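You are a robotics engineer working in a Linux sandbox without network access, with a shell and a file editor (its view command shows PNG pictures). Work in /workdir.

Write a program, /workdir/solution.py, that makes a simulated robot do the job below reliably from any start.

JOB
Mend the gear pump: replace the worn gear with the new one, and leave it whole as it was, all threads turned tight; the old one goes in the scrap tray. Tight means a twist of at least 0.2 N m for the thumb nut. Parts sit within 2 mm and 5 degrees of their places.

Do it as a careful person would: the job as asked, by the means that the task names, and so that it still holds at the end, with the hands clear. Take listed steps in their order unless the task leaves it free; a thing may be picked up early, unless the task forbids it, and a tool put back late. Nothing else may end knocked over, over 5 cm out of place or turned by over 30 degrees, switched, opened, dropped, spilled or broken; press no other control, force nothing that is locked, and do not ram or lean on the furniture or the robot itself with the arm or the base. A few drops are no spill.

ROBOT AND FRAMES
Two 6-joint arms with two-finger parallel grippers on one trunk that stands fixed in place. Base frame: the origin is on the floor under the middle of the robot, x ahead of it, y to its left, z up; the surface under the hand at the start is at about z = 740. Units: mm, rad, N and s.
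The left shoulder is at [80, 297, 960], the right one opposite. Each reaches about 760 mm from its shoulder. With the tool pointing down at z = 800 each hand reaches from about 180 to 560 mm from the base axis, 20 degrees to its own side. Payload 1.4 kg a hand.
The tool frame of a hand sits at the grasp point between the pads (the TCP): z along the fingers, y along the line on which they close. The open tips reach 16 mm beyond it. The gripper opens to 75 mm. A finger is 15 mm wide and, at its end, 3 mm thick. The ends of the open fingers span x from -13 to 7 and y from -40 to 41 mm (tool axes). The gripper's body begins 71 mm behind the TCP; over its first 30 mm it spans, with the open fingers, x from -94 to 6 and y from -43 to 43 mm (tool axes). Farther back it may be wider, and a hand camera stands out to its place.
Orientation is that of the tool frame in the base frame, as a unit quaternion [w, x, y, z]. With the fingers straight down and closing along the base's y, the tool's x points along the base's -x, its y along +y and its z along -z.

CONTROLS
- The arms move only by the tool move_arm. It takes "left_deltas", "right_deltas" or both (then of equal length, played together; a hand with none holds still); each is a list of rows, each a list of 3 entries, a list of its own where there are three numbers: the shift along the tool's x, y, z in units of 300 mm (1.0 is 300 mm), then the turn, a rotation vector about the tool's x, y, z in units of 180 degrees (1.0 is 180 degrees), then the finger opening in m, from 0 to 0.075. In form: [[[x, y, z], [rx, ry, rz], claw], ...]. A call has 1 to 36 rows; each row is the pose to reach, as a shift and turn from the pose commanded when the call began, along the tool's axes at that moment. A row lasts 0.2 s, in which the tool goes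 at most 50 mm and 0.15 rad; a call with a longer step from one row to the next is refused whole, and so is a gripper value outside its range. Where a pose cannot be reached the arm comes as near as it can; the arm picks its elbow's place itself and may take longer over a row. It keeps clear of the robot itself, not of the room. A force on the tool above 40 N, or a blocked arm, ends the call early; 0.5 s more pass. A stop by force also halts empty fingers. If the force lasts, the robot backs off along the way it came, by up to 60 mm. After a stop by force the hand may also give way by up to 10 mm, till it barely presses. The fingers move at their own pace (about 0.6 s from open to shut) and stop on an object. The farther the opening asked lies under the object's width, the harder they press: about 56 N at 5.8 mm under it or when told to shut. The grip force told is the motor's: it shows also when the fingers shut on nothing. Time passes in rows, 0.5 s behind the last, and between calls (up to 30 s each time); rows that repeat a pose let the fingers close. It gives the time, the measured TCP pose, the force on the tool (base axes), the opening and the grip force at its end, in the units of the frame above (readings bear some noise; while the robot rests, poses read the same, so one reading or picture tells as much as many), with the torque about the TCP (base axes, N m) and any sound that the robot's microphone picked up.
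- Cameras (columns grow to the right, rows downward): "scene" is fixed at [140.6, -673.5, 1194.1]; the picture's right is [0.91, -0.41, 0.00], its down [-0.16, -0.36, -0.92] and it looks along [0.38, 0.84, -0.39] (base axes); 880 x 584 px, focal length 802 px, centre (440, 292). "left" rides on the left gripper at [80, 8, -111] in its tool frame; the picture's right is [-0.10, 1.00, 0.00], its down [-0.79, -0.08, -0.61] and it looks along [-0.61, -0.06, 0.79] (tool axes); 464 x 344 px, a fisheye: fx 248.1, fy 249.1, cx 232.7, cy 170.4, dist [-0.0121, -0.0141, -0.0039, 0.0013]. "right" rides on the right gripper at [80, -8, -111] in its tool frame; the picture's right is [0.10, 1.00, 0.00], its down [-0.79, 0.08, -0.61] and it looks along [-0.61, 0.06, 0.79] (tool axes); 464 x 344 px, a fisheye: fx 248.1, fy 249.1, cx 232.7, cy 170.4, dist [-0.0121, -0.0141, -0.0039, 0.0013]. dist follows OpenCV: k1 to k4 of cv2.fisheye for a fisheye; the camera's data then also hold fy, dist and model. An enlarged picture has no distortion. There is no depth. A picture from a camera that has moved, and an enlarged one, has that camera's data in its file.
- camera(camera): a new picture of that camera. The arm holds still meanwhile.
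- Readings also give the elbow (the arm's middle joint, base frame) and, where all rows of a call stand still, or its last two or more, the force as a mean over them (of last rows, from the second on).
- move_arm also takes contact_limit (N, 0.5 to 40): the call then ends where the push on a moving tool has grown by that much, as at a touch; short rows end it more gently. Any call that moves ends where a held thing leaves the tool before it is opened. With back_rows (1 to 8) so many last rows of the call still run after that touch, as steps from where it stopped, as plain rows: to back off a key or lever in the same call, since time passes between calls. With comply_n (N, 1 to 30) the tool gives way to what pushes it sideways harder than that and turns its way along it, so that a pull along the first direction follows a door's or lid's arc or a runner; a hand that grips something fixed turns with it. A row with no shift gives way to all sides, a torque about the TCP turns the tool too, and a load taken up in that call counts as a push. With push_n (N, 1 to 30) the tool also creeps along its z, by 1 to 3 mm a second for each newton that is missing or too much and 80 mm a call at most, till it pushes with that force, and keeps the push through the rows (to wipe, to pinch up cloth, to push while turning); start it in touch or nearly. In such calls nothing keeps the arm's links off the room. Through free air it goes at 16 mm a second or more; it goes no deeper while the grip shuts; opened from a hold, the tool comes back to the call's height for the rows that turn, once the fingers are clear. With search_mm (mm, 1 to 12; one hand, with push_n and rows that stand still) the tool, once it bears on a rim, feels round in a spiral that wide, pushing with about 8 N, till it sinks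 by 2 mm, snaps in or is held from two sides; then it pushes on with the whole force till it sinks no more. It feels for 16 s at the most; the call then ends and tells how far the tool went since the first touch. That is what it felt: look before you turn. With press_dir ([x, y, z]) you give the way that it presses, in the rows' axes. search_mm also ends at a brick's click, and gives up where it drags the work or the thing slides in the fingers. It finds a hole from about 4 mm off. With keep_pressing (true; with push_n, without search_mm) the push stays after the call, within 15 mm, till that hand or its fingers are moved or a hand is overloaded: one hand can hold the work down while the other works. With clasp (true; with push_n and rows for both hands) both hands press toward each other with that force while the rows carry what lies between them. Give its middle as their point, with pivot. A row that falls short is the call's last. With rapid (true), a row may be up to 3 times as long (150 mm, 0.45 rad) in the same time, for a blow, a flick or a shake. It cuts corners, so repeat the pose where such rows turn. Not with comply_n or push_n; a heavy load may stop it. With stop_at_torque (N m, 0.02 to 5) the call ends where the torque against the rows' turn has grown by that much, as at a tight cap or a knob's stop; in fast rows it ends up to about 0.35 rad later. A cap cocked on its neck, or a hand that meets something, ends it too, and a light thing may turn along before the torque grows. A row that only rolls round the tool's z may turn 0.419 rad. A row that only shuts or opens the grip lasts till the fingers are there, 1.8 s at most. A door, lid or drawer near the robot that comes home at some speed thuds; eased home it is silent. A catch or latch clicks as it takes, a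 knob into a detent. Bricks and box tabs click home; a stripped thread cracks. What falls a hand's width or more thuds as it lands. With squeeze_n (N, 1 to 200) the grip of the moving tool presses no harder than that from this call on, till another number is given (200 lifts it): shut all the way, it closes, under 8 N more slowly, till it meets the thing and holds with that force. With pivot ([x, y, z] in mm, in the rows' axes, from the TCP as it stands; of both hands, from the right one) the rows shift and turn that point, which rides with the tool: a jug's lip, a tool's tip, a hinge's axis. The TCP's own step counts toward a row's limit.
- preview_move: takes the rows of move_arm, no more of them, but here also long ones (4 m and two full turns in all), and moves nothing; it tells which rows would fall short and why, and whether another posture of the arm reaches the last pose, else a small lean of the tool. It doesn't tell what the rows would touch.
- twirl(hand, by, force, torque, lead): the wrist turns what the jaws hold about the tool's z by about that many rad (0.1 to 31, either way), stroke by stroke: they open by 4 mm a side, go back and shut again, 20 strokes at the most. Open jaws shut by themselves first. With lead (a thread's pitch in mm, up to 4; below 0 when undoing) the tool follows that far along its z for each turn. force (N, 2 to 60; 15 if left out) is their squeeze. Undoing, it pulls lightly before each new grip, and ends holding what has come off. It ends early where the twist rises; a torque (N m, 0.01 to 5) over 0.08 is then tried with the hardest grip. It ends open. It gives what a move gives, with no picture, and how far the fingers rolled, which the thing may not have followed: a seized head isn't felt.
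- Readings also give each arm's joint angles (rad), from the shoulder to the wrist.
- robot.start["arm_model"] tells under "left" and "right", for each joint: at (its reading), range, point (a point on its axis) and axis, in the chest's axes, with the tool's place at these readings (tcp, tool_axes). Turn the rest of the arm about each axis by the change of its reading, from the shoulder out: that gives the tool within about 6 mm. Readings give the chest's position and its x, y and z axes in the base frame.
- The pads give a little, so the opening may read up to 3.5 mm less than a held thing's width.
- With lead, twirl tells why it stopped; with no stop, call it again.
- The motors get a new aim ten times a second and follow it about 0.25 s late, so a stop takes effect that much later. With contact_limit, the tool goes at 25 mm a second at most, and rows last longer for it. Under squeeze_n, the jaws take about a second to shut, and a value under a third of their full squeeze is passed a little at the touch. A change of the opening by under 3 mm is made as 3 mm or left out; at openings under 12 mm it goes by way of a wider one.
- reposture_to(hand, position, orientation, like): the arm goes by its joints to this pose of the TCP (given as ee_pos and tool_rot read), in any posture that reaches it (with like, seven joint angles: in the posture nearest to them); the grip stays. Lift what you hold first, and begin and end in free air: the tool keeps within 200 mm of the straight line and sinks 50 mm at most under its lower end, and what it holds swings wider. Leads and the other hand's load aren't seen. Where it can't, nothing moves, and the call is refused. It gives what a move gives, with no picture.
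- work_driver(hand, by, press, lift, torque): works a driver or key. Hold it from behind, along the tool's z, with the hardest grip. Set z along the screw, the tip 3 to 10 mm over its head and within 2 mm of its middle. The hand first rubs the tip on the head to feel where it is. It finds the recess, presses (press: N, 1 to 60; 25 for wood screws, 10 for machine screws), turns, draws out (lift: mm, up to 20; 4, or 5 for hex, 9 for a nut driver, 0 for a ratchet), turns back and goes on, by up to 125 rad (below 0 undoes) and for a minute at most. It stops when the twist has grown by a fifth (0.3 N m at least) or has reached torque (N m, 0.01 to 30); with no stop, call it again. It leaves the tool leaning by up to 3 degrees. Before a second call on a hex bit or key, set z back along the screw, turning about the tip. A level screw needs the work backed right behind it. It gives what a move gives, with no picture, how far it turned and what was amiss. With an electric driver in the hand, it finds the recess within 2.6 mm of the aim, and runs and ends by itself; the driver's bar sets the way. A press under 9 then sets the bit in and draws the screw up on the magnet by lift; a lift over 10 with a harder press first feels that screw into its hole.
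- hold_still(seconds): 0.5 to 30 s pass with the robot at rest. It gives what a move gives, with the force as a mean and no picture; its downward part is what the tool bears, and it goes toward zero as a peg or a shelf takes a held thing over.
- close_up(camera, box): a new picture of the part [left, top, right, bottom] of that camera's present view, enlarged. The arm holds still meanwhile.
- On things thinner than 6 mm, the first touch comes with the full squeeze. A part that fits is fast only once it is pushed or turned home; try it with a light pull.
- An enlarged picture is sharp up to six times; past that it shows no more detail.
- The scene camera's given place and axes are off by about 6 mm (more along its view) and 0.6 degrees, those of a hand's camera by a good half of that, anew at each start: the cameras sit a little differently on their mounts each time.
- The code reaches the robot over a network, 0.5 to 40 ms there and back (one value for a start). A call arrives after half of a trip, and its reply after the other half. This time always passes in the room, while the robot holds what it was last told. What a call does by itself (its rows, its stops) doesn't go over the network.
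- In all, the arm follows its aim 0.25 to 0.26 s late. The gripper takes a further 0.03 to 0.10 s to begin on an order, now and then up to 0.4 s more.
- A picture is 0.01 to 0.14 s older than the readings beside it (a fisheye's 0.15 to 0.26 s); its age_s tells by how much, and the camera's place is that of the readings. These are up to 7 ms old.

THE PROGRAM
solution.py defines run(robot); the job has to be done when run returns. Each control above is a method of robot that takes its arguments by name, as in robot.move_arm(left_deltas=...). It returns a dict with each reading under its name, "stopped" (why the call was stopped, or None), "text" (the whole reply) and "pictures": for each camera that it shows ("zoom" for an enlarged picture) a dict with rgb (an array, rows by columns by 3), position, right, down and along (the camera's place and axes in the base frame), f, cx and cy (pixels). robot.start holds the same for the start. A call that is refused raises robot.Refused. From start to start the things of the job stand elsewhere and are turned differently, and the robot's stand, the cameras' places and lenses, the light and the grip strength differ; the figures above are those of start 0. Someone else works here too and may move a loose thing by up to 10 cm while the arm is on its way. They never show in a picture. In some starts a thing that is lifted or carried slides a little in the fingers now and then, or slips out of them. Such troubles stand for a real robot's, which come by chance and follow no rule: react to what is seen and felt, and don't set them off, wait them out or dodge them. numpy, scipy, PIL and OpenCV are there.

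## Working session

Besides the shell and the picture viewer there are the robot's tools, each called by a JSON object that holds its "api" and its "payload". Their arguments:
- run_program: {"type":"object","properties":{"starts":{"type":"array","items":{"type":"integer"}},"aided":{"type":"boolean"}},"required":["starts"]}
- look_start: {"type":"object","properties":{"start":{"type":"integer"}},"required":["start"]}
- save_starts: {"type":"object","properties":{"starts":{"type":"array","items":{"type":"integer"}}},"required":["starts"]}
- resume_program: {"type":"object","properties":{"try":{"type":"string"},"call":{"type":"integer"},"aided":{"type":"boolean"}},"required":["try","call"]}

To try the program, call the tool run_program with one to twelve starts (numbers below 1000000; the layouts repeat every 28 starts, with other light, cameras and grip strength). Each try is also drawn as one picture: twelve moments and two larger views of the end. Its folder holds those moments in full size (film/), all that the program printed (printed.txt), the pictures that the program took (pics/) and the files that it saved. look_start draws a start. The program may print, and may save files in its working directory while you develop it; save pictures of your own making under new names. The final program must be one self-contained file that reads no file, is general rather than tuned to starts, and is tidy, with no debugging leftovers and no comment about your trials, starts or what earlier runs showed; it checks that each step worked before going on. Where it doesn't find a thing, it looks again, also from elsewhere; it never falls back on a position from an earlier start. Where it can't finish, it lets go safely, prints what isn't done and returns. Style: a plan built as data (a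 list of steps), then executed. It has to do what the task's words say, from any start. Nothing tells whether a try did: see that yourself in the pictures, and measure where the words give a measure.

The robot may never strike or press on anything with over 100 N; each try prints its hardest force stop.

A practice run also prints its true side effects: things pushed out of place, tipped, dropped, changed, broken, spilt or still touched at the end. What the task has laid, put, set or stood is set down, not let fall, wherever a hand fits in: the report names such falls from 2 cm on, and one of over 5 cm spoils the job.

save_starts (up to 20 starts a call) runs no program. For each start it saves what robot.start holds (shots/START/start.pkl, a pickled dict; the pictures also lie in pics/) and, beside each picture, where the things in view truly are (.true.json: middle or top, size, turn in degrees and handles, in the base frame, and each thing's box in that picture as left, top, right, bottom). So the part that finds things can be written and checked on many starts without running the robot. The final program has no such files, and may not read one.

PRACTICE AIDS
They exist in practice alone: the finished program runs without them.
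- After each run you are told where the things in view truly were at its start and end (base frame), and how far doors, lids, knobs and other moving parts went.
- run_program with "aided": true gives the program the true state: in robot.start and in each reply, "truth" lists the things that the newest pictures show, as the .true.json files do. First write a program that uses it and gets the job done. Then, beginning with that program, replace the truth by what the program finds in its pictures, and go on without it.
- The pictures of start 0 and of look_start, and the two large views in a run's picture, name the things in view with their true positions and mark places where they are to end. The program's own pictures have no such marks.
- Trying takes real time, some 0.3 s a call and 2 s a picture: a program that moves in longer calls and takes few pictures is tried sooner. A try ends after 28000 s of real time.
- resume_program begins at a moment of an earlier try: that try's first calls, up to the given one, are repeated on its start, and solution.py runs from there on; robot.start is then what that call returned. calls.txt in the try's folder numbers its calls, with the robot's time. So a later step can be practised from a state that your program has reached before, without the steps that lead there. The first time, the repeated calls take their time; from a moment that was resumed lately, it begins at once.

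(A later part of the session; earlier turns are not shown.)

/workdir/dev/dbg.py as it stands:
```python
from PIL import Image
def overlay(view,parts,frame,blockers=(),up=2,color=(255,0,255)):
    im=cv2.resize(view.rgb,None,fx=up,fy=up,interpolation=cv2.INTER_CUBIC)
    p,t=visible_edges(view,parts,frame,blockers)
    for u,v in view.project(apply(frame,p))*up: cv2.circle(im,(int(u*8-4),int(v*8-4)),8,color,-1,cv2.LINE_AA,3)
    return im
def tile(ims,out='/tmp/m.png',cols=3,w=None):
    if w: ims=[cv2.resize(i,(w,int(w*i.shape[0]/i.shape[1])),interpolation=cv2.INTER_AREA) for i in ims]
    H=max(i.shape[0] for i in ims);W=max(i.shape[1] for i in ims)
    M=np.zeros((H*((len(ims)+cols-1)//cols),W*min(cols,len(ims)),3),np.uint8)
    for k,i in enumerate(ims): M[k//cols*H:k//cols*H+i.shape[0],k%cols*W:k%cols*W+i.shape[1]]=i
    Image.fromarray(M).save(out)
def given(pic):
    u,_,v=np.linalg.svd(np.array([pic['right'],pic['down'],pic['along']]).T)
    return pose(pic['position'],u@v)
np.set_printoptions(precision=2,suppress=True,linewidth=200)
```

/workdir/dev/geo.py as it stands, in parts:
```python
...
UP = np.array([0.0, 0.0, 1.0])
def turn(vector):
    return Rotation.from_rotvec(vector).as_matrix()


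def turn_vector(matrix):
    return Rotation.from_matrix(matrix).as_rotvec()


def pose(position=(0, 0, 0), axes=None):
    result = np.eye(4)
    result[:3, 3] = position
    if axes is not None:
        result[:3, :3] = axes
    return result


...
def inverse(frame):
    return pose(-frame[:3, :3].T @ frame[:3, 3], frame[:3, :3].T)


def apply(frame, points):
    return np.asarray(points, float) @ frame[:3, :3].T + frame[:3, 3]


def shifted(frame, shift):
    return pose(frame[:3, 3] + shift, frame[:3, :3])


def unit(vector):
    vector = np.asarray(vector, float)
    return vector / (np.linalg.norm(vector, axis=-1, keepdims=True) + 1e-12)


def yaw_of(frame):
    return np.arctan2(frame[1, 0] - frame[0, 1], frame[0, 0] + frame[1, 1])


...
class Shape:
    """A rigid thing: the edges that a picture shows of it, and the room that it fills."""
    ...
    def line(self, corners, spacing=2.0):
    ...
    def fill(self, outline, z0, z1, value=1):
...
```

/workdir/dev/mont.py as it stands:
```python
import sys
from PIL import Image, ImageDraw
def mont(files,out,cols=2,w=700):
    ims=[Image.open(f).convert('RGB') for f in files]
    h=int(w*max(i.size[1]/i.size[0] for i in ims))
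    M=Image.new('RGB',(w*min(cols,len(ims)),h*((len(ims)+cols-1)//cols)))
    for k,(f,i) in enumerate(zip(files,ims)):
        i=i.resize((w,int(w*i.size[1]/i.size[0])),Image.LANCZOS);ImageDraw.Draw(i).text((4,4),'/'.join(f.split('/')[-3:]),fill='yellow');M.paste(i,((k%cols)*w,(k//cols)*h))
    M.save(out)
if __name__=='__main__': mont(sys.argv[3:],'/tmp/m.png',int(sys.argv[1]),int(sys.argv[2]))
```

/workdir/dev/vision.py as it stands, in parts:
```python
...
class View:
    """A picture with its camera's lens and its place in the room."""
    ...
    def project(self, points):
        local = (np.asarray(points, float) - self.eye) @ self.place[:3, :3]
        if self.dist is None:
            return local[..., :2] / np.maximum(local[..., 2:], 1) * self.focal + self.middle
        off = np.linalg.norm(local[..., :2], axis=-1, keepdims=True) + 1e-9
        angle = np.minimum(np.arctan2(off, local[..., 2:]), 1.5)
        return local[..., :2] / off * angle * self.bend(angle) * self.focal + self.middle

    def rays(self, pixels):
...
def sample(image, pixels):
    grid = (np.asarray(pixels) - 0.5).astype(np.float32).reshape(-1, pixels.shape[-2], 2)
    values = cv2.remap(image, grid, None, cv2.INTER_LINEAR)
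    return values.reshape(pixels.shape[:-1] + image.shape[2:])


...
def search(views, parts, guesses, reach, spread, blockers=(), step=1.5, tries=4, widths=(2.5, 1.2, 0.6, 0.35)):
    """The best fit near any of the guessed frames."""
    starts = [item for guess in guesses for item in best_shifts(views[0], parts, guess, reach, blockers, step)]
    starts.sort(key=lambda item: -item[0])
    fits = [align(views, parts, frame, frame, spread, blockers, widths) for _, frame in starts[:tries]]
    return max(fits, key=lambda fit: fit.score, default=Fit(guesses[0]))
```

```bash
cd /workdir; cat > dev/arm.py <<'E'


# ---------------------------------------------------------------- arms

def tool_pose(position, yaw, lean=(0.0, 0.0)):
    """The tool pointing down, turned by yaw, with its tip leaning toward (x, y) by so many rad."""
    return pose(position, turn([lean[1], -lean[0], 0]) @ turn([0, 0, yaw]) @ np.diag([-1.0, 1.0, -1.0]))


def difference(to, since):
    return np.r_[to[:3, 3] - since[:3, 3], turn_vector(to[:3, :3] @ since[:3, :3].T)]


def displaced(frame, change):
    return pose(frame[:3, 3] + change[:3], turn(change[3:]) @ frame[:3, :3])


class Arm:
    """One arm. Its motors' readings are off from the true pose; what its camera sees corrects them."""

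    OFFSETS = np.r_[np.radians([0.7, 1.0, 1.2, 2.5, 2.0, 4.0]), 8.0, 8.0, 5.0]
    PLAY = np.r_[np.radians([0.15, 0.1, 0.15, 0.4, 0.3, 0.3]), 0.5, 0.5, 0.5]

    def __init__(self, robot, side):
        self.robot, self.side = robot, side
        self.sign = 1 if side == "left" else -1
        self.base = np.array([60.0, 300.0 * self.sign, robot.start["chest position"][2]])
        right, along = unit([-0.098 * self.sign, 0.9952, 0]), unit([-0.6093, -0.06 * self.sign, 0.7907])
        self.mount = pose([80.5, 8 * self.sign, -110.5], np.c_[right, np.cross(along, right), along])
        self.take_readings(robot.start)
        self.command, self.opening = self.read, self.width
        self.error = np.zeros(18)
        self.doubt = np.diag(np.r_[self.OFFSETS, self.PLAY] ** 2)
        self.seen_from = self.read
        self.learn(self.read[:3, 3], np.zeros(6), np.diag([6.0, 6.0, 6.0, 9.0, 9.0, 9.0]) ** 2)

    def take_readings(self, reply):
        w, *xyz = reply[self.side + "_tool_rot"]
        self.read = pose(reply[self.side + "_ee_pos"], Rotation.from_quat([*xyz, w]).as_matrix())
        self.force = np.array(reply[self.side + "_force"], float)
        self.torque = np.array(reply[self.side + "_torque"], float)
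        self.width = float(reply[self.side + "_gripper_width"])

    def links(self, read):
        """Axes and points of the joints at a pose, and how far (mm) that pose lies within the arm's limits."""
        x, _, z = read[:3, :3].T
        wrist = read[:3, 3] - 44 * x - 166.4 * z
        out = unit((wrist - self.base) * [1, 1, 0])
        across = np.cross(UP, out)
        swing = unit(np.cross(z, across))
        pitch = wrist - 74 * np.cross(across, swing)
        shoulder = self.base + 20 * out
        span = np.linalg.norm(pitch - shoulder)
        slope = np.arctan2((pitch - shoulder) @ UP, (pitch - shoulder) @ out)
        slope += np.arccos(np.clip((264 ** 2 + span ** 2 - 252.3 ** 2) / (2 * 264 * span), -1, 1))
        elbow = shoulder + 264 * (np.cos(slope) * out + np.sin(slope) * UP)
        bend = np.arctan2(np.cross(pitch - elbow, wrist - pitch) @ across, (pitch - elbow) @ (wrist - pitch)) - 0.24
        roll = np.arctan2(np.cross(x, -swing) @ z, -x @ swing)
        slack = min(516.3 - span, span - 150, (1.536 - abs(bend)) * 150, (2.059 - abs(roll)) * 100)
        return np.array([UP, across, across, across, swing, z]), np.array([self.base, shoulder, elbow, pitch, wrist, wrist]), slack

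    def sensitivity(self, read, point):
        axes, points, _ = self.links(read)
        slopes = np.hstack([np.vstack([np.cross(axes, point - points).T, axes.T]), np.eye(6, 3)])
        return np.hstack([slopes, slopes])

    def true_for(self, read):
        return displaced(read, self.sensitivity(read, read[:3, 3]) @ self.error)

    def read_for(self, true):
        read = true
        for _ in range(3):
            read = displaced(true, -self.sensitivity(read, read[:3, 3]) @ self.error)
        return read

    @property
    def tool(self):
        return self.true_for(self.read)

    def slack(self, true):
        return self.links(self.read_for(true))[2]

    def learn(self, point, miss, noise):
        """Takes in that the hand is truly off by miss (a shift at point and a turn), within the covariance noise."""
        moved = difference(self.read, self.seen_from)
        kept = np.exp(-(np.linalg.norm(moved[:3]) + 200 * np.linalg.norm(moved[3:])) / 400 - 0.15)
        fade = np.r_[np.ones(9), np.full(9, kept)]
        self.doubt = self.doubt * np.outer(fade, fade) + np.diag(np.r_[np.zeros(9), self.PLAY ** 2 * (1 - kept ** 2)])
        slopes = self.sensitivity(self.read, point)
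        miss = miss + slopes @ (self.error * (1 - fade))
        gain = self.doubt @ slopes.T @ np.linalg.inv(slopes @ self.doubt @ slopes.T + noise)
        self.error = self.error * fade + gain @ miss
        self.doubt = self.doubt - gain @ slopes @ self.doubt
        self.seen_from = self.read

    def send(self, commands, opening=None, **options):
        """Plays poses of the motors, one a row."""
        self.opening = self.opening if opening is None else float(np.clip(opening, 0, 75))
        for first in range(0, len(commands), 36):
            steps = [inverse(self.command) @ command for command in commands[first:first + 36]]
            rows = [[list(step[:3, 3] / 300), list(turn_vector(step[:3, :3]) / np.pi), self.opening / 1000] for step in steps]
            reply = self.robot.move_arm(**{self.side + "_deltas": rows}, **options)
            self.take_readings(reply)
            self.command = commands[first:first + 36][-1]
            gap = difference(self.read, self.command)
            if reply["stopped"] or "push_n" in options or np.linalg.norm(gap[:3]) > 15 or np.linalg.norm(gap[3:]) > 0.07:
                self.command = self.read
                break
        return reply

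    def rows_through(self, commands, pace):
        rows, last = [], self.command
        for command in commands:
            change = difference(command, last)
            count = int(np.ceil(max(np.linalg.norm(change[:3]) / pace, np.linalg.norm(change[3:]) / 0.13, 1e-3)))
            rows += [displaced(last, change * (k + 1) / count) for k in range(count)]
            last = command
        return rows

    def move(self, *targets, opening=None, pace=35, rest=1, **options):
        rows = self.rows_through([self.read_for(target) for target in targets], pace)
        return self.send(rows + rows[-1:] * rest, opening, **options)
E
cat > dev/build.sh <<'E'
#!/bin/bash
cd /workdir/dev; cat geo.py shapes.py vision.py arm.py dbg.py log.py "$@" > ../solution.py
E
cat > dev/log.py <<'E'
import time,pickle
_log=open('log.txt','w')
def log(*a): print(*a,file=_log,flush=True)
def short(r): return ' | '.join(l for l in r['text'].split('\n') if not l.startswith(('left_','right_','chest','t:')) and 'joints allow' not in l)
def dd(d): return np.r_[d[:3],np.degrees(d[3:])]
E
chmod +x dev/build.sh
cat > /tmp/e.py <<'E'
def run(robot):
    L=Arm(robot,'left');R=Arm(robot,'right')
    R.move(tool_pose([330,-120,860],0),rest=3)
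    for w in [75,40,12,0]:
        R.move(tool_pose([330,-120,860],0),opening=w,rest=6)
        robot.close_up(camera='right',box=[150,90,320,260])
        if w==75:
            r=robot.camera(camera='scene');v=View(r['pictures']['scene'],given(r['pictures']['scene']));u=v.project([350,-150,880]);robot.close_up(camera='scene',box=[u[0]-110,u[1]-73,u[0]+110,u[1]+73])
            log('R',R.read)
    R.move(tool_pose([230,-330,1000],0))
    rng=np.random.default_rng(0)
    for centre,yaw in [([430,230,870],0),([545,130,870],1.5)]:
      for mode in ['iter','slow','dither','dither2']:
        errs=[]
        for k in range(5):
            t=tool_pose(centre+rng.uniform(-12,12,3),yaw+rng.uniform(-.1,.1),(0.1,0)); e=[]
            if k==0: log('slack',L.slack(t))
            if mode=='iter':
                L.move(t,rest=2);e.append(difference(L.read,t))
                for i in range(3):
                    L.send([displaced(L.command,-0.8*e[-1])]*2);e.append(difference(L.read,t))
            if mode=='slow':
                L.move(t,pace=2,rest=2);e.append(difference(L.read,t))
                robot.hold_still(seconds=2);L.send([L.command]);e.append(difference(L.read,t))
            if mode.startswith('dither'):
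                S=L.sensitivity(t,t[:3,3])[:,:6]@np.radians([0.4,-0.35,0.7,-0.9,0.9,0.9])
                seq=[1,-.8,.6,-.45,.3,-.15,0] if mode=='dither' else [1,1,-.75,-.75,.5,.5,-.3,-.3,.15,0]
                L.move(t,rest=0);L.send([displaced(t,S*a) for a in seq]+[t]);e.append(difference(L.read,t))
                for i in range(2):
                    L.send([displaced(L.command,-0.8*e[-1])]*2);e.append(difference(L.read,t))
            errs.append([dd(x) for x in e])
        log(centre,mode);log(np.sqrt(np.mean(np.array(errs)**2,0)))
E
dev/build.sh /tmp/e.py
```

```text
(no output)
```

{"api": "run_program", "payload": {"starts": [21]}}

```text
start 21: the program ran to its end; ended at 217 s after 162 calls; force stops 0; side effects: none; picture: runs/007_start21/film.png
truly, at the start (base frame, mm): new gear middle [521.0, -256.0, 768.0], turned 71.0 degrees; beige wear plate middle [488.0, 130.0, 786.0], turned -90.0 degrees; pump cover middle [488.0, 130.0, 801.0], turned -90.0 degrees; thumb nut middle [461.0, 176.0, 810.0], turned -90.0 degrees; thumb nut middle [515.0, 176.0, 810.0], turned -90.0 degrees; thumb nut middle [461.0, 84.0, 810.0], turned -90.0 degrees; thumb nut middle [515.0, 84.0, 810.0], turned -90.0 degrees; scrap top [581.0, -98.0, 744.0], turned 109.0 degrees; gear holder middle [468.0, -90.0, 749.0], turned -90.0 degrees; scrap tray middle [581.0, -98.0, 754.0], turned 109.0 degrees
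truly, at the end (base frame, mm): new gear middle [521.0, -256.0, 768.0], turned 71.0 degrees; beige wear plate middle [488.0, 130.0, 786.0], turned -90.0 degrees; pump cover middle [488.0, 130.0, 801.0], turned -90.0 degrees; thumb nut middle [461.0, 176.0, 810.0], turned -90.0 degrees; thumb nut middle [515.0, 176.0, 810.0], turned -90.0 degrees; thumb nut middle [461.0, 84.0, 810.0], turned -90.0 degrees; thumb nut middle [515.0, 84.0, 810.0], turned -90.0 degrees; scrap top [581.0, -98.0, 744.0], turned 109.0 degrees; leaflet middle [766.0, 39.0, 873.0], turned -90.0 degrees; scrap tray middle [581.0, -98.0, 754.0], turned 109.0 degrees; gear holder middle [468.0, -90.0, 749.0], turned -90.0 degrees; green lead middle [408.0, -588.0, 743.0]; leaflet middle [979.0, 80.0, 873.0], turned 90.0 degrees; green plug middle [527.0, -562.0, 747.0], turned -90.0 degrees
```

```bash
cd /workdir; cat runs/007_start21/log.txt; python3 dev/mont.py 3 600 runs/007_start21/pics/*zoom.png
```

```text
R [[  -1.      0.      0.01  330.7 ]
 [  -0.      1.     -0.   -120.7 ]
 [  -0.01   -0.     -1.    860.  ]
 [   0.      0.      0.      1.  ]]
slack 94.01853977140526
[430, 230, 870] iter
[[1.86 0.98 2.17 0.15 0.2  0.33]
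 [0.57 0.63 0.47 0.08 0.15 0.1 ]
 [1.03 0.51 0.85 0.09 0.13 0.11]
 [0.93 0.43 0.77 0.05 0.11 0.1 ]]
slack 90.54532586023758
[430, 230, 870] slow
[[0.67 0.86 1.75 0.12 0.35 0.28]
 [0.62 0.83 1.73 0.12 0.34 0.28]]
slack 87.8011413716003
[430, 230, 870] dither
[[0.8  0.39 1.16 0.07 0.21 0.14]
 [0.69 0.28 1.08 0.06 0.19 0.12]
 [0.73 0.31 0.9  0.05 0.16 0.12]]
slack 95.3040851274946
[430, 230, 870] dither2
[[0.91 0.63 1.19 0.11 0.12 0.19]
 [0.47 0.46 0.93 0.1  0.16 0.09]
 [0.77 0.13 0.59 0.12 0.13 0.06]]
slack 24.374909808434907
[545, 130, 870] iter
[[0.64 1.1  2.98 0.13 0.33 0.17]
 [0.46 0.55 1.23 0.03 0.22 0.11]
 [0.49 0.32 0.66 0.08 0.1  0.09]
 [0.71 0.52 1.17 0.09 0.18 0.17]]
slack 19.945630994193664
[545, 130, 870] slow
[[0.52 1.56 1.83 0.16 0.3  0.14]
 [0.53 1.46 1.83 0.19 0.31 0.14]]
slack 28.09189586728078
[545, 130, 870] dither
[[0.57 0.97 1.27 0.11 0.19 0.12]
 [1.02 0.75 2.26 0.08 0.27 0.1 ]
 [0.46 0.66 0.74 0.09 0.16 0.12]]
slack 25.483333385905496
[545, 130, 870] dither2
[[1.08 1.19 2.18 0.14 0.23 0.16]
 [1.21 0.43 2.22 0.06 0.26 0.11]
 [0.47 0.45 0.88 0.11 0.11 0.11]]
```

View /tmp/m.png

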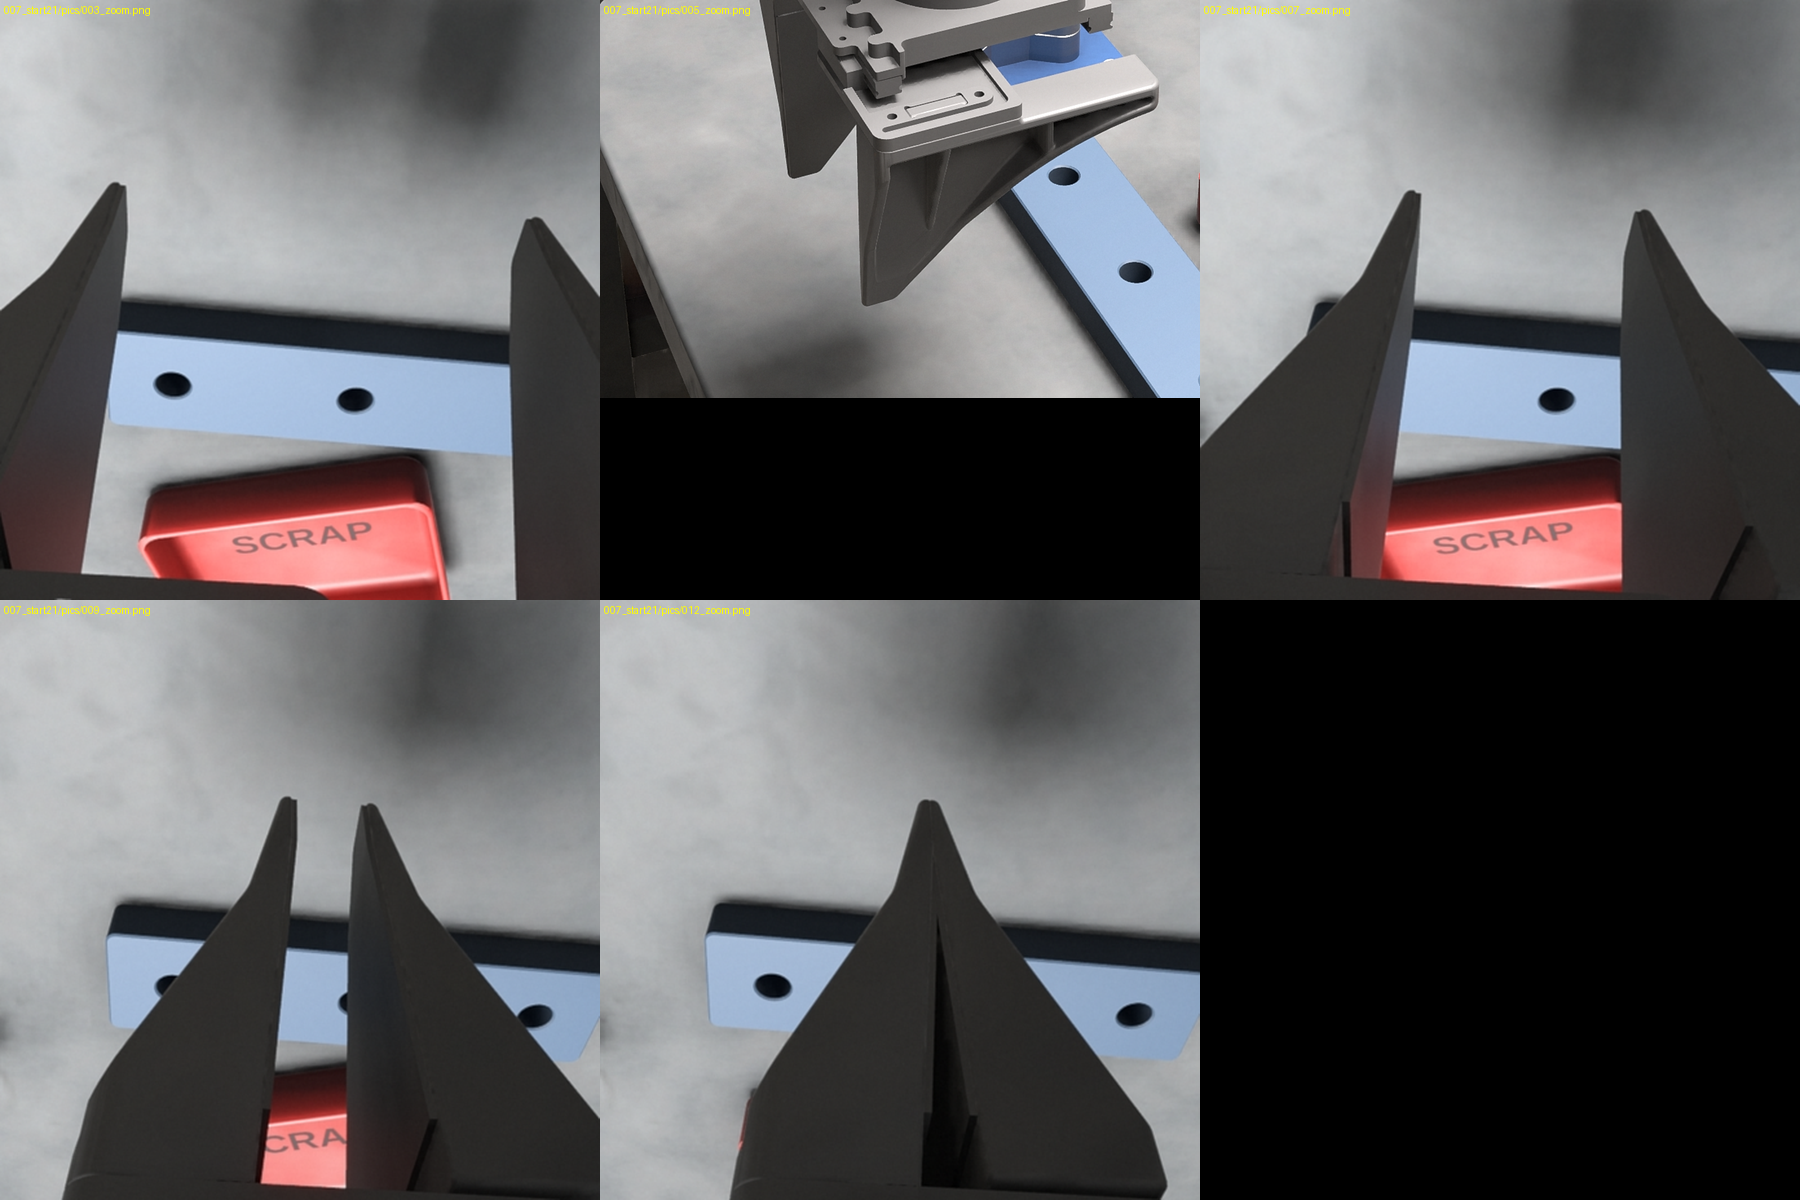

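```bash
cd /workdir; cat > /tmp/t3.py <<'E'
import pickle,json
for f in ['geo','shapes','vision','dbg']: exec(open(f'/workdir/dev/{f}.py').read())
def load(f):
    d=json.load(open(f.replace('.png','.json')));d['rgb']=np.array(Image.open(f).convert('RGB'));return d
def mount(sign):
    right, along = unit([-0.098 * sign, 0.9952, 0]), unit([-0.6093, -0.06 * sign, 0.7907])
    return pose([80.5, 8 * sign, -110.5], np.c_[right, np.cross(along, right), along])
d=load('runs/007_start21/pics/005_zoom.png');v=View(d,given(d))
def onplane(v,uv,axis,val):
    r=v.rays(np.array(uv,float));return v.eye+r*((val-v.eye[axis])/r[:,axis])[:,None]
k=880/600
print('near',onplane(v,np.array([[263,305],[295,298],[340,240],[400,196],[557,108],[860-600,150]])*k,1,-120.7-40)-[330.7,-120.7,860])
print('far',onplane(v,np.array([[189,177],[822-600,172],[854-600,127],[172,30]])*k,1,-120.7+38)-[330.7,-120.7,860])
ims=[]
for n,w in [(3,75),(7,40),(9,12),(12,0)]:
    d=load(f'runs/007_start21/pics/{n:03d}_zoom.png');v=View(d,mount(-1))
    g=cv2.GaussianBlur(d['rgb'].astype(np.float32).mean(2),(0,0),.7)
    # rectify on plane x=2
    s=8;yy,zz=np.meshgrid(np.arange(-55*s,55*s)/s,np.arange(22*s,-30*s,-1)/s)
    im=sample(d['rgb'],v.project(np.stack([0*yy+2,yy,zz],-1)))
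    im=(255*(im/255)**.6).astype(np.uint8)
    for G in (yy,zz):
        m=np.abs(G/5-np.round(G/5))<1e-6;im[m]=im[m]//2+np.uint8([0,90,120]);im[np.abs(G)<1e-6]=[255,0,0]
    ims.append(im)
tile(ims,cols=2)
E
python3 /tmp/t3.py
```

```text
near [[  1.21 -40.   -11.72]
 [ 12.79 -40.   -12.55]
 [ 29.43 -40.     7.31]
 [ 51.45 -40.    19.29]
 [110.16 -40.    39.41]
 [  1.85 -40.    53.11]]
far [[  1.03  38.   -13.17]
 [ 13.87  38.   -14.69]
 [ 27.01  38.     2.19]
 [ -2.33  38.    52.71]]
```

View /tmp/m.png

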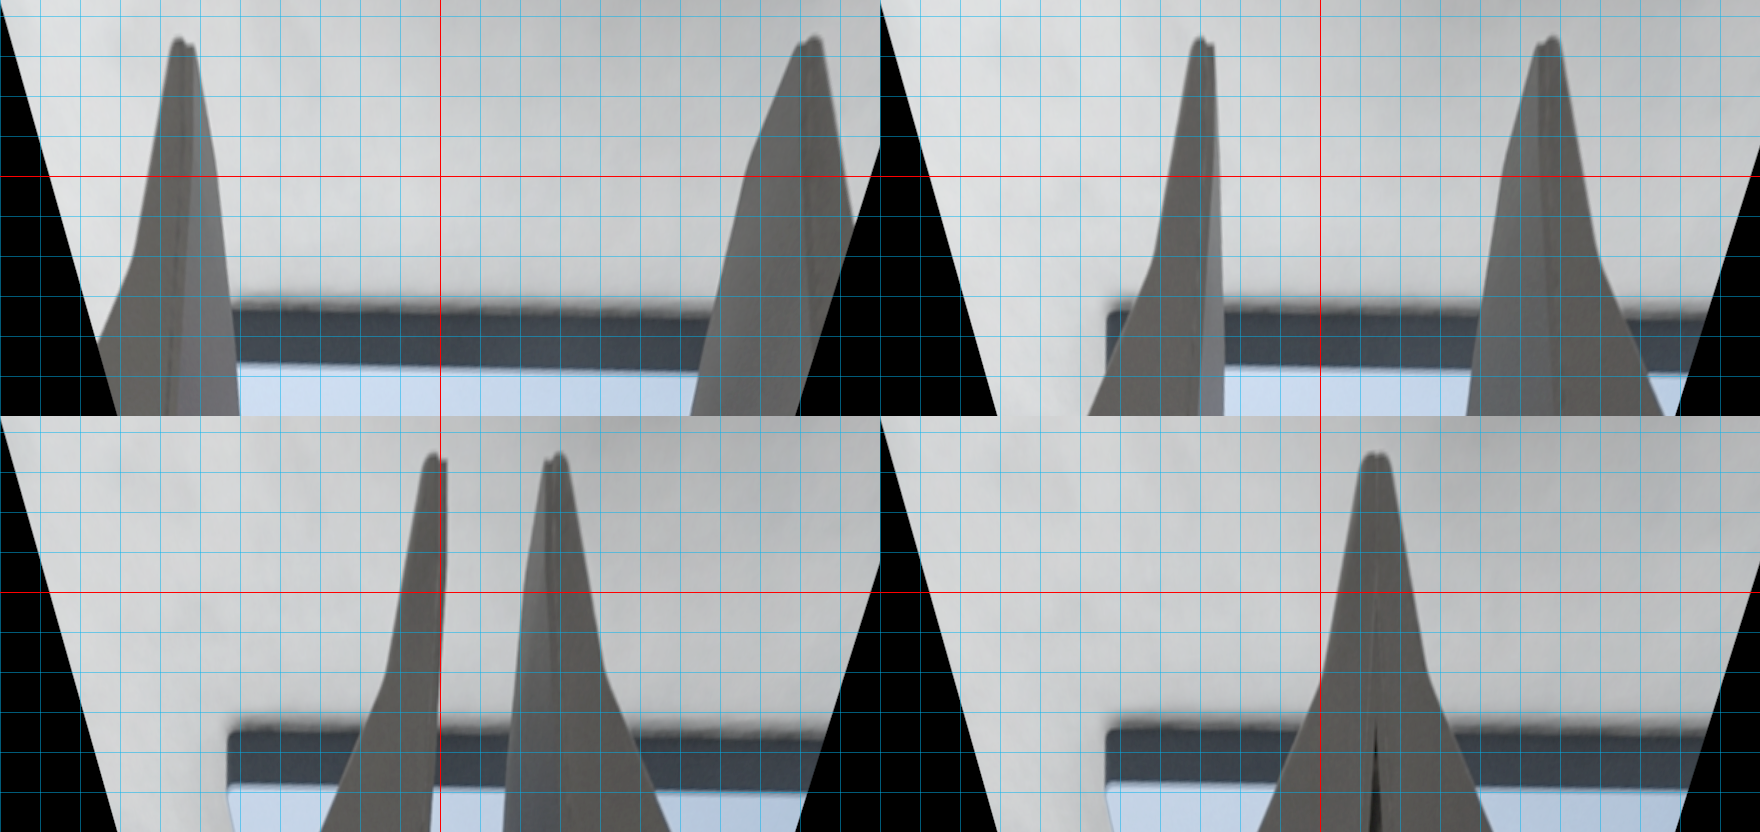

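```bash
cd /workdir; cat > dev/off.py <<'E'
import pickle,json,time,sys,glob
def load(f):
    d=json.load(open(f.replace('.png','.json')));d['rgb']=np.array(Image.open(f).convert('RGB'));return d
def mount(sign):
    right, along = unit([-0.098 * sign, 0.9952, 0]), unit([-0.6093, -0.06 * sign, 0.7907])
    return pose([80.5, 8 * sign, -110.5], np.c_[right, np.cross(along, right), along])
def onplane(v,uv,axis,val):
    r=v.rays(np.array(uv,float));return v.eye+r*((val-v.eye[axis])/r[:,axis])[:,None]
E
cat > /tmp/t3.py <<'E'
for f in ['geo','shapes','vision','dbg','off']: exec(open(f'/workdir/dev/{f}.py').read())
from scipy.optimize import least_squares
d=load('runs/007_start21/pics/003_zoom.png');v0=View(d,mount(-1))
def px(pts,ox=0,oy=0): 
    p=np.array(pts,float);return v0.project(np.c_[np.full(len(p),2),(p[:,0]-ox)/8-55,22-(p[:,1]-oy)/8])
obs=np.vstack([px([[179,37],[815,36]]),px([[1200,37],[1553,36]],880),px([[432,453],[560,453]],0,416)])
P=np.array([[6.5,s*(w/2+2),16] for w in (75,40,12) for s in (-1,1)])
r=least_squares(lambda x:(View(d,shifted(mount(-1),x)).project(P)-obs).ravel(),np.zeros(3));print(r.x,r.fun)
v=View(d,shifted(mount(-1),r.x))
print('outer -',onplane(v,px([[424,462],[399,592],[384,678],[320,831]],0,416),0,6.5)+[0,6,0])
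print('outer +',onplane(v,px([[568,462],[591,592],[605,672],[670,831]],0,416),0,6.5)-[0,6,0])
print('inner +',onplane(v,px([[798,45],[748,163],[718,290],[690,415]]),1,37.5))
print('inner -',onplane(v,px([[194,46],[216,163],[230,290],[240,415]]),1,-37.5))
k=464/600
print('inner far',onplane(v,np.array([[514,560],[511,400]])*k,1,37.5))
print('outer far',onplane(v,np.array([[1290-1200,500],[1370-600,470]])[:0].reshape(-1,2),1,37.5), onplane(v,np.array([[90,500],[1150-600,525]])*k,0,6.5))
E
python3 /tmp/t3.py
```

```text
[ 4.11 -6.98 -0.78] [-0.05 -0.09 -0.4   0.15 -0.22 -0.11  0.22  0.2   0.06 -0.08  0.38 -0.06]
outer - [[  6.5   -3.01  14.84]
 [  6.5   -6.12  -1.33]
 [  6.5   -7.99 -12.03]
 [  6.5  -15.95 -31.05]]
outer + [[  6.5    2.9   14.84]
 [  6.5    5.76  -1.33]
 [  6.5    7.5  -11.28]
 [  6.5   15.59 -31.05]]
inner + [[  6.51  37.5   14.95]
 [ -3.99  37.5   15.27]
 [-11.76  37.5    6.88]
 [-20.35  37.5   -3.48]]
inner - [[  6.9  -37.5   14.19]
 [ -3.78 -37.5   14.97]
 [-12.26 -37.5    7.49]
 [-19.38 -37.5   -4.47]]
inner far [[-38.47  37.5  -28.16]
 [-21.45  37.5   -4.91]]
outer far [] [[  6.5  -30.56 -53.86]
 [  6.5   23.87 -53.46]]
```

```bash
cd /workdir; cat >> dev/shapes.py <<'E'


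def make_finger(side):
    """A finger in tool axes, with its pad on y = 0."""
    shape = Shape((-95, -27, -72), (9, 27, 18), (-15, 0, -20))
    for z in np.arange(-72, 17):
        back = np.interp(z, [-52, -28, -4, 7, 16], [-94, -40, -21.5, -13.5, -5.5])
        outer = np.interp(z, [-54, -31, -11.6, 16], [24, 15.8, 7.7, 3]) + 1.5
        shape.fill(np.array([[8.3, -1.5], [8.3, outer], [back, outer], [back, -1.5]]) * [1, side], z, z + 1.8)
    shape.line(np.array([[6.5, 15.8, -31], [6.5, 7.7, -11.6], [6.5, 5.9, -1.3], [6.5, 2.95, 14.8]]) * [1, side, 1], 1.2)
    shape.line(np.array([[6.5, 2.9, 15.1], [6.5, 2.3, 15.9], [6.5, 1.5, 15.9], [6.5, 0, 15]]) * [1, side, 1], 0.4)
    shape.line([[6.5, 0, 15], [-4, 0, 15.1], [-12, 0, 7.1], [-20, 0, -4]], 1.5)
    return shape


FINGERS = {side: make_finger(side) for side in (-1, 1)}


def fingers(width):
    return [(FINGERS[side], pose([0, side * width / 2, 0])) for side in (-1, 1)]
E
cat > /tmp/t3.py <<'E'
for f in ['geo','shapes','vision','dbg','off']: exec(open(f'/workdir/dev/{f}.py').read())
out=[];ims=[]
for s in range(28):
  for h,sg in [('left',1),('right',-1)]:
    v=View(load(f'shots/{s}/pics/000_{h}.png'),mount(sg))
    fit=search([v],fingers(75),[pose([0,0,z]) for z in(0,)],14,[5,5,5,.35,.35,.35],step=1)
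    out.append(np.r_[apply(fit.frame,[0,0,10])-[0,0,10],fit.score])
    if s<3: ims.append(overlay(v,fingers(75),fit.frame,up=3)[360:660,400:1000])
out=np.array(out);print(np.c_[out[::2],out[1::2]]);o=out[:,:3]@mount(1)[:3,:3];print(np.median(out,0),out.mean(0),out.std(0),'cam axes',o.mean(0),o.std(0))
tile(ims,cols=2)
E
python3 /tmp/t3.py
```

```text
[[0. 0. 0. 0. 0. 0. 0. 0.]
 [0. 0. 0. 0. 0. 0. 0. 0.]
 [0. 0. 0. 0. 0. 0. 0. 0.]
 [0. 0. 0. 0. 0. 0. 0. 0.]
 [0. 0. 0. 0. 0. 0. 0. 0.]
 [0. 0. 0. 0. 0. 0. 0. 0.]
 [0. 0. 0. 0. 0. 0. 0. 0.]
 [0. 0. 0. 0. 0. 0. 0. 0.]
 [0. 0. 0. 0. 0. 0. 0. 0.]
 [0. 0. 0. 0. 0. 0. 0. 0.]
 [0. 0. 0. 0. 0. 0. 0. 0.]
 [0. 0. 0. 0. 0. 0. 0. 0.]
 [0. 0. 0. 0. 0. 0. 0. 0.]
 [0. 0. 0. 0. 0. 0. 0. 0.]
 [0. 0. 0. 0. 0. 0. 0. 0.]
 [0. 0. 0. 0. 0. 0. 0. 0.]
 [0. 0. 0. 0. 0. 0. 0. 0.]
 [0. 0. 0. 0. 0. 0. 0. 0.]
 [0. 0. 0. 0. 0. 0. 0. 0.]
 [0. 0. 0. 0. 0. 0. 0. 0.]
 [0. 0. 0. 0. 0. 0. 0. 0.]
 [0. 0. 0. 0. 0. 0. 0. 0.]
 [0. 0. 0. 0. 0. 0. 0. 0.]
 [0. 0. 0. 0. 0. 0. 0. 0.]
 [0. 0. 0. 0. 0. 0. 0. 0.]
 [0. 0. 0. 0. 0. 0. 0. 0.]
 [0. 0. 0. 0. 0. 0. 0. 0.]
 [0. 0. 0. 0. 0. 0. 0. 0.]]
[0. 0. 0. 0.] [0. 0. 0. 0.] [0. 0. 0. 0.] cam axes [0. 0. 0.] [0. 0. 0.]
```

View /tmp/m.png

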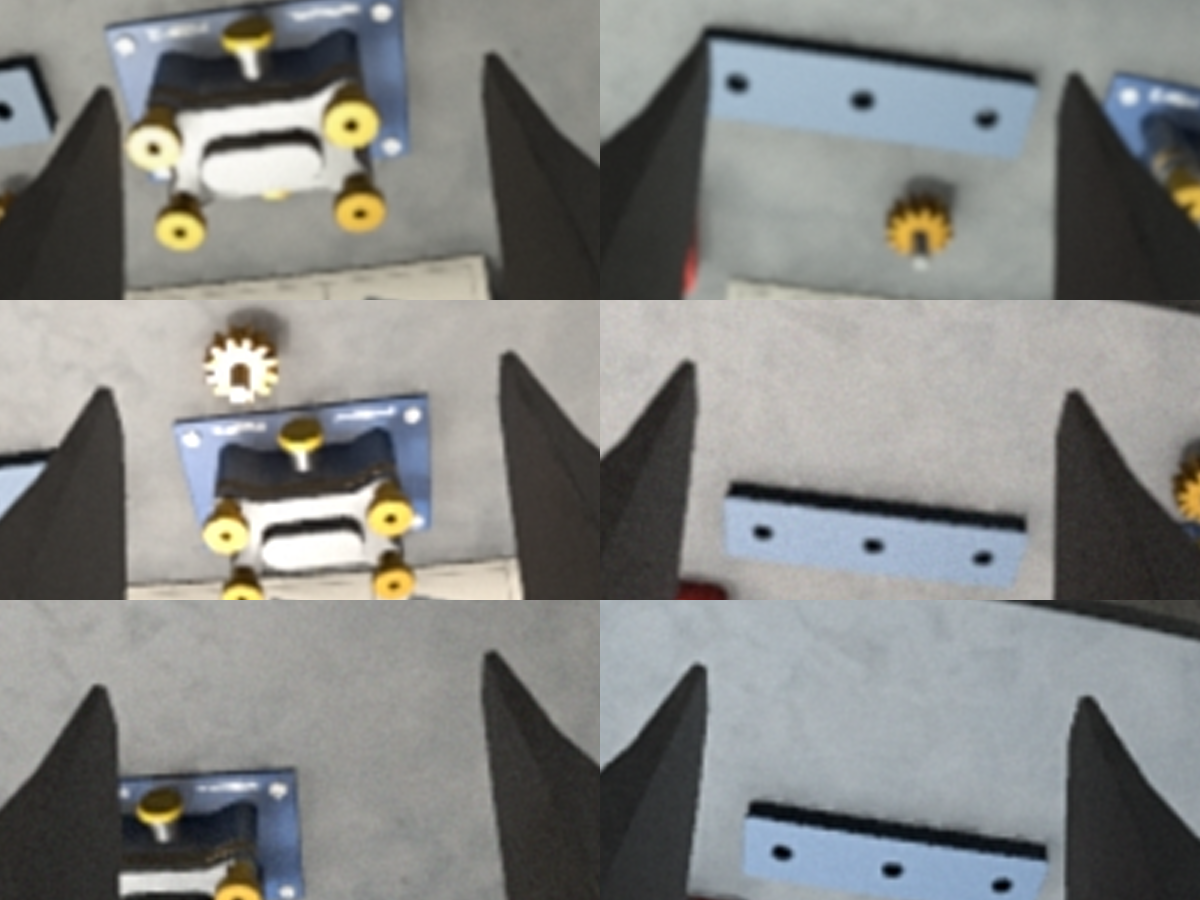

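```bash
cd /workdir; python3 - <<'E'
s=open('dev/shapes.py').read()
i=s.index('def make_finger')
s=s[:i]+'''def make_finger(side):
    """The room that a finger fills, in tool axes, with its pad on y = 0."""
    shape = Shape((-95, -27, -72), (9, 27, 18), (-15, 0, -20))
    for z in np.arange(-72, 17):
        back = np.interp(z, [-52, -28, -4, 7, 16], [-94, -40, -21.5, -13.5, -5.5])
        outer = np.interp(z, [-54, -31, -11.6, 16], [24, 15.8, 7.7, 3]) + 1.5
        shape.fill(np.array([[8.3, -1.5], [8.3, outer], [back, outer], [back, -1.5]]) * [1, side], z, z + 1.8)
    return shape


def make_open_tips():
    """The outline of the wide open fingers as the hand's own camera sees it."""
    shape = Shape((-1, -1, 9), (1, 1, 11), (0, 0, 10))
    for side in (-1, 1):
        for corners, spacing in [([[6.5, 15.8, -31], [6.5, 7.7, -11.6], [6.5, 5.9, -1.3], [6.5, 2.95, 14.8]], 1.2),
                                 ([[6.5, 2.9, 15.1], [6.5, 2.3, 15.9], [6.5, 1.5, 15.9], [6.5, 0, 15]], 0.4),
                                 ([[6.5, 0, 15], [-4, 0, 15.1], [-12, 0, 7.1], [-20, 0, -4]], 1.5)]:
            shape.line((np.array(corners) + [0, 37.5, 0]) * [1, side, 1], spacing)
    return shape


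FINGERS, OPEN_TIPS = {side: make_finger(side) for side in (-1, 1)}, make_open_tips()


def fingers(width):
    return [(FINGERS[side], pose([0, side * width / 2, 0])) for side in (-1, 1)]
'''
open('dev/shapes.py','w').write(s)
E
sed -i 's/fingers(75)/[(OPEN_TIPS,pose())]/g' /tmp/t3.py; python3 /tmp/t3.py
```

```text
[[-1.53 -0.13 -1.95  0.95 -3.13 -1.99  5.    0.89]
 [ 1.57  1.95 -6.93  0.95 -3.42 -3.29 -1.8   0.96]
 [-0.43 -0.55 -3.03  0.93 -3.38 -0.93 -2.88  0.97]
 [ 2.23  0.32 -3.47  0.92 -0.61  1.52  3.2   0.95]
 [-1.42  1.59  3.25  0.97  0.25  3.34 -7.01  0.88]
 [-0.16  1.16 -0.06  0.89 -1.68 -2.07 -2.11  0.93]
 [-1.93 -0.06 -5.38  0.96  4.49 -1.59 -0.52  0.93]
 [ 2.56  0.45  1.55  0.96 -4.88 -0.5  -0.11  0.95]
 [ 1.18 -0.97  2.97  0.95  0.37 -0.51  2.11  0.94]
 [-2.22  0.02 -4.31  0.87  1.1   0.6   4.23  0.88]
 [ 0.6   0.   -1.09  0.93  2.14  0.23 -4.17  0.93]
 [-4.4   1.04  4.42  0.96 -1.98 -3.06  0.98  0.97]
 [-0.78  0.02 -1.07  0.94 -0.54  0.22 -2.38  0.93]
 [ 1.74  0.8  -0.57  0.96 -4.54  5.37  3.59  0.96]
 [-0.37 -2.26 -2.53  0.92  0.45  1.86 -0.17  0.92]
 [ 1.09  1.56  1.48  0.9  -5.61  3.47 -0.04  0.96]
 [-3.18 -2.42 -1.27  0.96 -1.19 -1.44 -3.41  0.91]
 [ 0.89 -1.89 -4.78  0.96 -3.02 -0.79  3.68  0.94]
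 [ 0.7  -4.66  5.53  0.92  1.9   1.42  0.62  0.92]
 [ 1.92  2.79  1.88  0.72 -2.39 -3.39  1.61  0.9 ]
 [ 2.09 -0.95 -2.62  0.94  5.52 -0.85 -2.61  0.82]
 [-0.85 -3.05  2.02  0.85 -4.1   6.68  0.32  0.88]
 [-0.43 -1.1   1.98  0.96  5.32  1.   -3.68  0.98]
 [ 1.61 -4.17 -2.91  0.93 -4.01 -1.53  7.32  0.92]
 [-2.55 -2.92  3.7   0.81  0.54  3.64  0.91  0.96]
 [ 0.92 -0.49  1.83  0.86  4.02  2.93 -5.28  0.84]
 [-1.39 -2.89  1.05  0.94  0.89 -4.37  1.24  0.96]
 [ 0.26  2.37 -2.18  0.95  0.51 -2.18 -1.45  0.91]]
[-0.27 -0.31 -0.14  0.93] [-0.34 -0.19 -0.27  0.92] [2.5  2.35 3.19 0.05] cam axes [-0.16  0.45  0.01] [2.35 2.26 3.36]
```

```bash
cd /workdir; cat >> dev/arm.py <<'E'

    def settle(self, target, within=0.6, tries=6, **options):
        """Moves to target and works off what the joints' friction leaves of the way."""
        reply = self.move(target, **options)
        goal = self.read_for(target)
        for _ in range(tries):
            miss = difference(goal, self.read)
            if reply["stopped"] or max(np.linalg.norm(miss[:2]), abs(miss[2]) / 1.6, np.linalg.norm(miss[3:]) * 70) < within:
                break
            reply = self.send(self.rows_through([displaced(self.command, 0.7 * miss)], 20)[-36:])
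        return reply

    def pause(self, seconds=0.5):
        reply = self.robot.hold_still(seconds=seconds)
        self.take_readings(reply)
        return reply

    def grip(self, opening, squeeze=200, rows=1):
        return self.send([self.command] * rows, opening, squeeze_n=squeeze)

    def wide_view(self):
        return View(self.robot.camera(camera=self.side)["pictures"][self.side], self.tool @ self.mount)

    def close_view(self, centre, radius):
        """An enlarged picture of the ball of that radius about a point in the room."""
        place = self.tool @ self.mount
        lens = View(self.robot.start["pictures"][self.side], place)
        pixels = lens.project(centre + radius * unit(np.random.default_rng(0).normal(size=(80, 3))))
        size = np.array(lens.rgb.shape[1::-1])
        low = np.clip(pixels.min(0), 0, size - 40)
        high = np.clip(pixels.max(0), low + 40, size)
        return View(self.robot.close_up(camera=self.side, box=[*map(int, low), *map(int, high)])["pictures"]["zoom"], place)

    def blockers(self):
        return [(shape, self.tool @ place) for shape, place in fingers(self.width)]

    def calibrate(self):
        """Finds how the camera sits on its mount from the open fingertips; returns how well they were seen."""
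        view = self.close_view(apply(self.tool, [0, 0, 0]), 56)
        view = View({"rgb": view.rgb, "f": view.focal[0], "cx": view.middle[0], "cy": view.middle[1]}, self.mount)
        fit = search([view], [(OPEN_TIPS, pose())], [pose()], 16, [6, 6, 6, 0.2, 0.2, 0.2], step=1)
        self.mount = inverse(fit.frame) @ self.mount
        return fit.score

    def anchor(self, fit, known, centre, free=()):
        """Corrects the arm from a fit of a thing whose pose is known, but for the free shifts and turns.

        Returns the thing's pose as the corrected arm sees it.
        """
        before, point = self.tool, apply(fit.frame, centre)
        miss = np.r_[apply(known, centre) - point, turn_vector(known[:3, :3] @ fit.frame[:3, :3].T)]
        noise = np.linalg.inv(fit.information + np.eye(6) * 1e-3) + np.diag(np.r_[0.1, 0.1, 0.15, [0.002] * 3] ** 2)
        for axis in free:
            miss[axis], noise[axis, axis] = 0, 1e6
        self.learn(point, miss, noise)
        return self.tool @ inverse(before) @ fit.frame
E
cat > dev/x.py <<'E'
NUTS=[(NUT,pose([x,y,58])) for x,y in STUDS]
BODY=[(HOUSING,pose()),(PLATE,pose([0,0,42])),(COVER,pose([0,0,50]))]
N=[0]
def save(view,parts,frame,blockers=(),tag=''):
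    N[0]+=1;Image.fromarray(overlay(view,parts,frame,blockers)).save(f'o{N[0]:03d}{tag}.png')
def sight(L,P,parts,reach=8):
    L.pause()
    v=L.close_view(apply(P,[0,0,35]),95)
    fit=search([v],parts,[P],reach,[8,8,8,4,4,4],L.blockers(),step=2,widths=(4,2.5,1.5,1,0.6,0.35) if reach>10 else (2,1.2,.6,.35))
    save(v,parts,fit.frame,L.blockers())
    b=L.tool;f=L.anchor(fit,P,[0,0,40]);log(f'sight {fit.score:.2f} {fit.count} corr',dd(difference(L.tool,b)),'left',dd(difference(f,P)));return v
def show(L,r,tag=''): log(tag,'t',r['t'],'tool',L.tool[:3,3],f'yaw {np.degrees(yaw_of(L.tool@np.diag([-1,1,-1,1]))):.1f}','lean',np.degrees(L.tool[:2,2]),'F',L.force,'T',L.torque,'w',L.width,r[L.side+'_finger_force'],r['stopped'],short(r))
E
cat > /tmp/e.py <<'E'
def run(robot):
    L=Arm(robot,'left');R=Arm(robot,'right')
    T={o['name']:o for o in robot.start['truth']};P=pose([*T['pump cover']['centre'][:2],740])
    R.move(tool_pose([230,-330,1000],0))
    L.move(tool_pose([300,420,940],0));log('cal',L.calibrate(),L.mount[:3,3])
    L.move(tool_pose(apply(P,[-30,0,170]),0));sight(L,P,BODY+NUTS,30)
    n=apply(P,[-27,-46,0])
    L.settle(tool_pose(n+[0,0,112],0),opening=40);sight(L,P,BODY+NUTS)
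    show(L,L.settle(tool_pose(n+[0,0,87],0),pace=15));sight(L,P,BODY+NUTS)
    show(L,L.settle(tool_pose(n+[0,0,87],0),pace=15))
    L.close_view(n+[0,0,78],30)
    for i in range(4):
        t=time.time();r=robot.twirl(hand='left',by=-12.5,lead=-1,force=20);L.take_readings(r);L.command=L.read;show(L,r,f'twirl {time.time()-t:.0f}s')
        v=L.close_view(n+[0,0,78],30)
        fit=search([v],[(NUT,pose())],[pose(n+[0,0,58+k]) for k in (0,4,8)],4,[4,4,4,2,2,1],L.blockers());log('nut',fit.score,fit.frame[:3,3]-n);save(v,[(NUT,pose())],fit.frame,L.blockers())
        if L.width<28: break
    robot.close_up(camera='scene',box=[290,200,430,340])
E
dev/build.sh x.py /tmp/e.py
```

```text
(no output)
```

{"api": "run_program", "payload": {"starts": [0], "aided": true}}

```text
start 0: the program ran to its end; ended at 56 s after 20 calls; force stops 0; side effects: gp nut2 is still touched; picture: runs/008_start0/film.png
truly, at the start (base frame, mm): new gear middle [500.0, 56.0, 768.0], turned -120.0 degrees; beige wear plate middle [438.0, 230.0, 786.0], turned -90.0 degrees; pump cover middle [438.0, 230.0, 801.0], turned -90.0 degrees; thumb nut middle [411.0, 276.0, 810.0], turned -90.0 degrees; thumb nut middle [465.0, 276.0, 810.0], turned -90.0 degrees; thumb nut middle [411.0, 184.0, 810.0], turned -90.0 degrees; thumb nut middle [465.0, 184.0, 810.0], turned -90.0 degrees; scrap top [538.0, -150.0, 744.0], turned -90.0 degrees; gear holder middle [418.0, 10.0, 749.0], turned -90.0 degrees; scrap tray middle [538.0, -150.0, 754.0], turned -90.0 degrees; leaflet middle [685.0, 147.0, 873.0], turned -90.0 degrees
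truly, at the end (base frame, mm): new gear middle [500.0, 56.0, 768.0], turned -120.0 degrees; beige wear plate middle [438.0, 230.0, 786.0], turned -90.0 degrees; pump cover middle [438.0, 230.0, 801.0], turned -90.0 degrees; thumb nut middle [411.0, 276.0, 810.0], turned -90.0 degrees; thumb nut middle [465.0, 276.0, 810.0], turned -90.0 degrees; thumb nut middle [411.0, 184.0, 810.0], turned -26.0 degrees; thumb nut middle [465.0, 184.0, 810.0], turned -90.0 degrees; scrap top [538.0, -150.0, 744.0], turned -90.0 degrees; gear holder middle [418.0, 10.0, 749.0], turned -90.0 degrees; leaflet middle [685.0, 147.0, 873.0], turned -90.0 degrees; green lead middle [359.0, -488.0, 743.0]; scrap tray middle [538.0, -150.0, 754.0], turned -90.0 degrees; green plug middle [477.0, -514.0, 747.0], turned -90.0 degrees; yellow plug middle [474.0, -566.0, 747.0], turned -90.0 degrees
```

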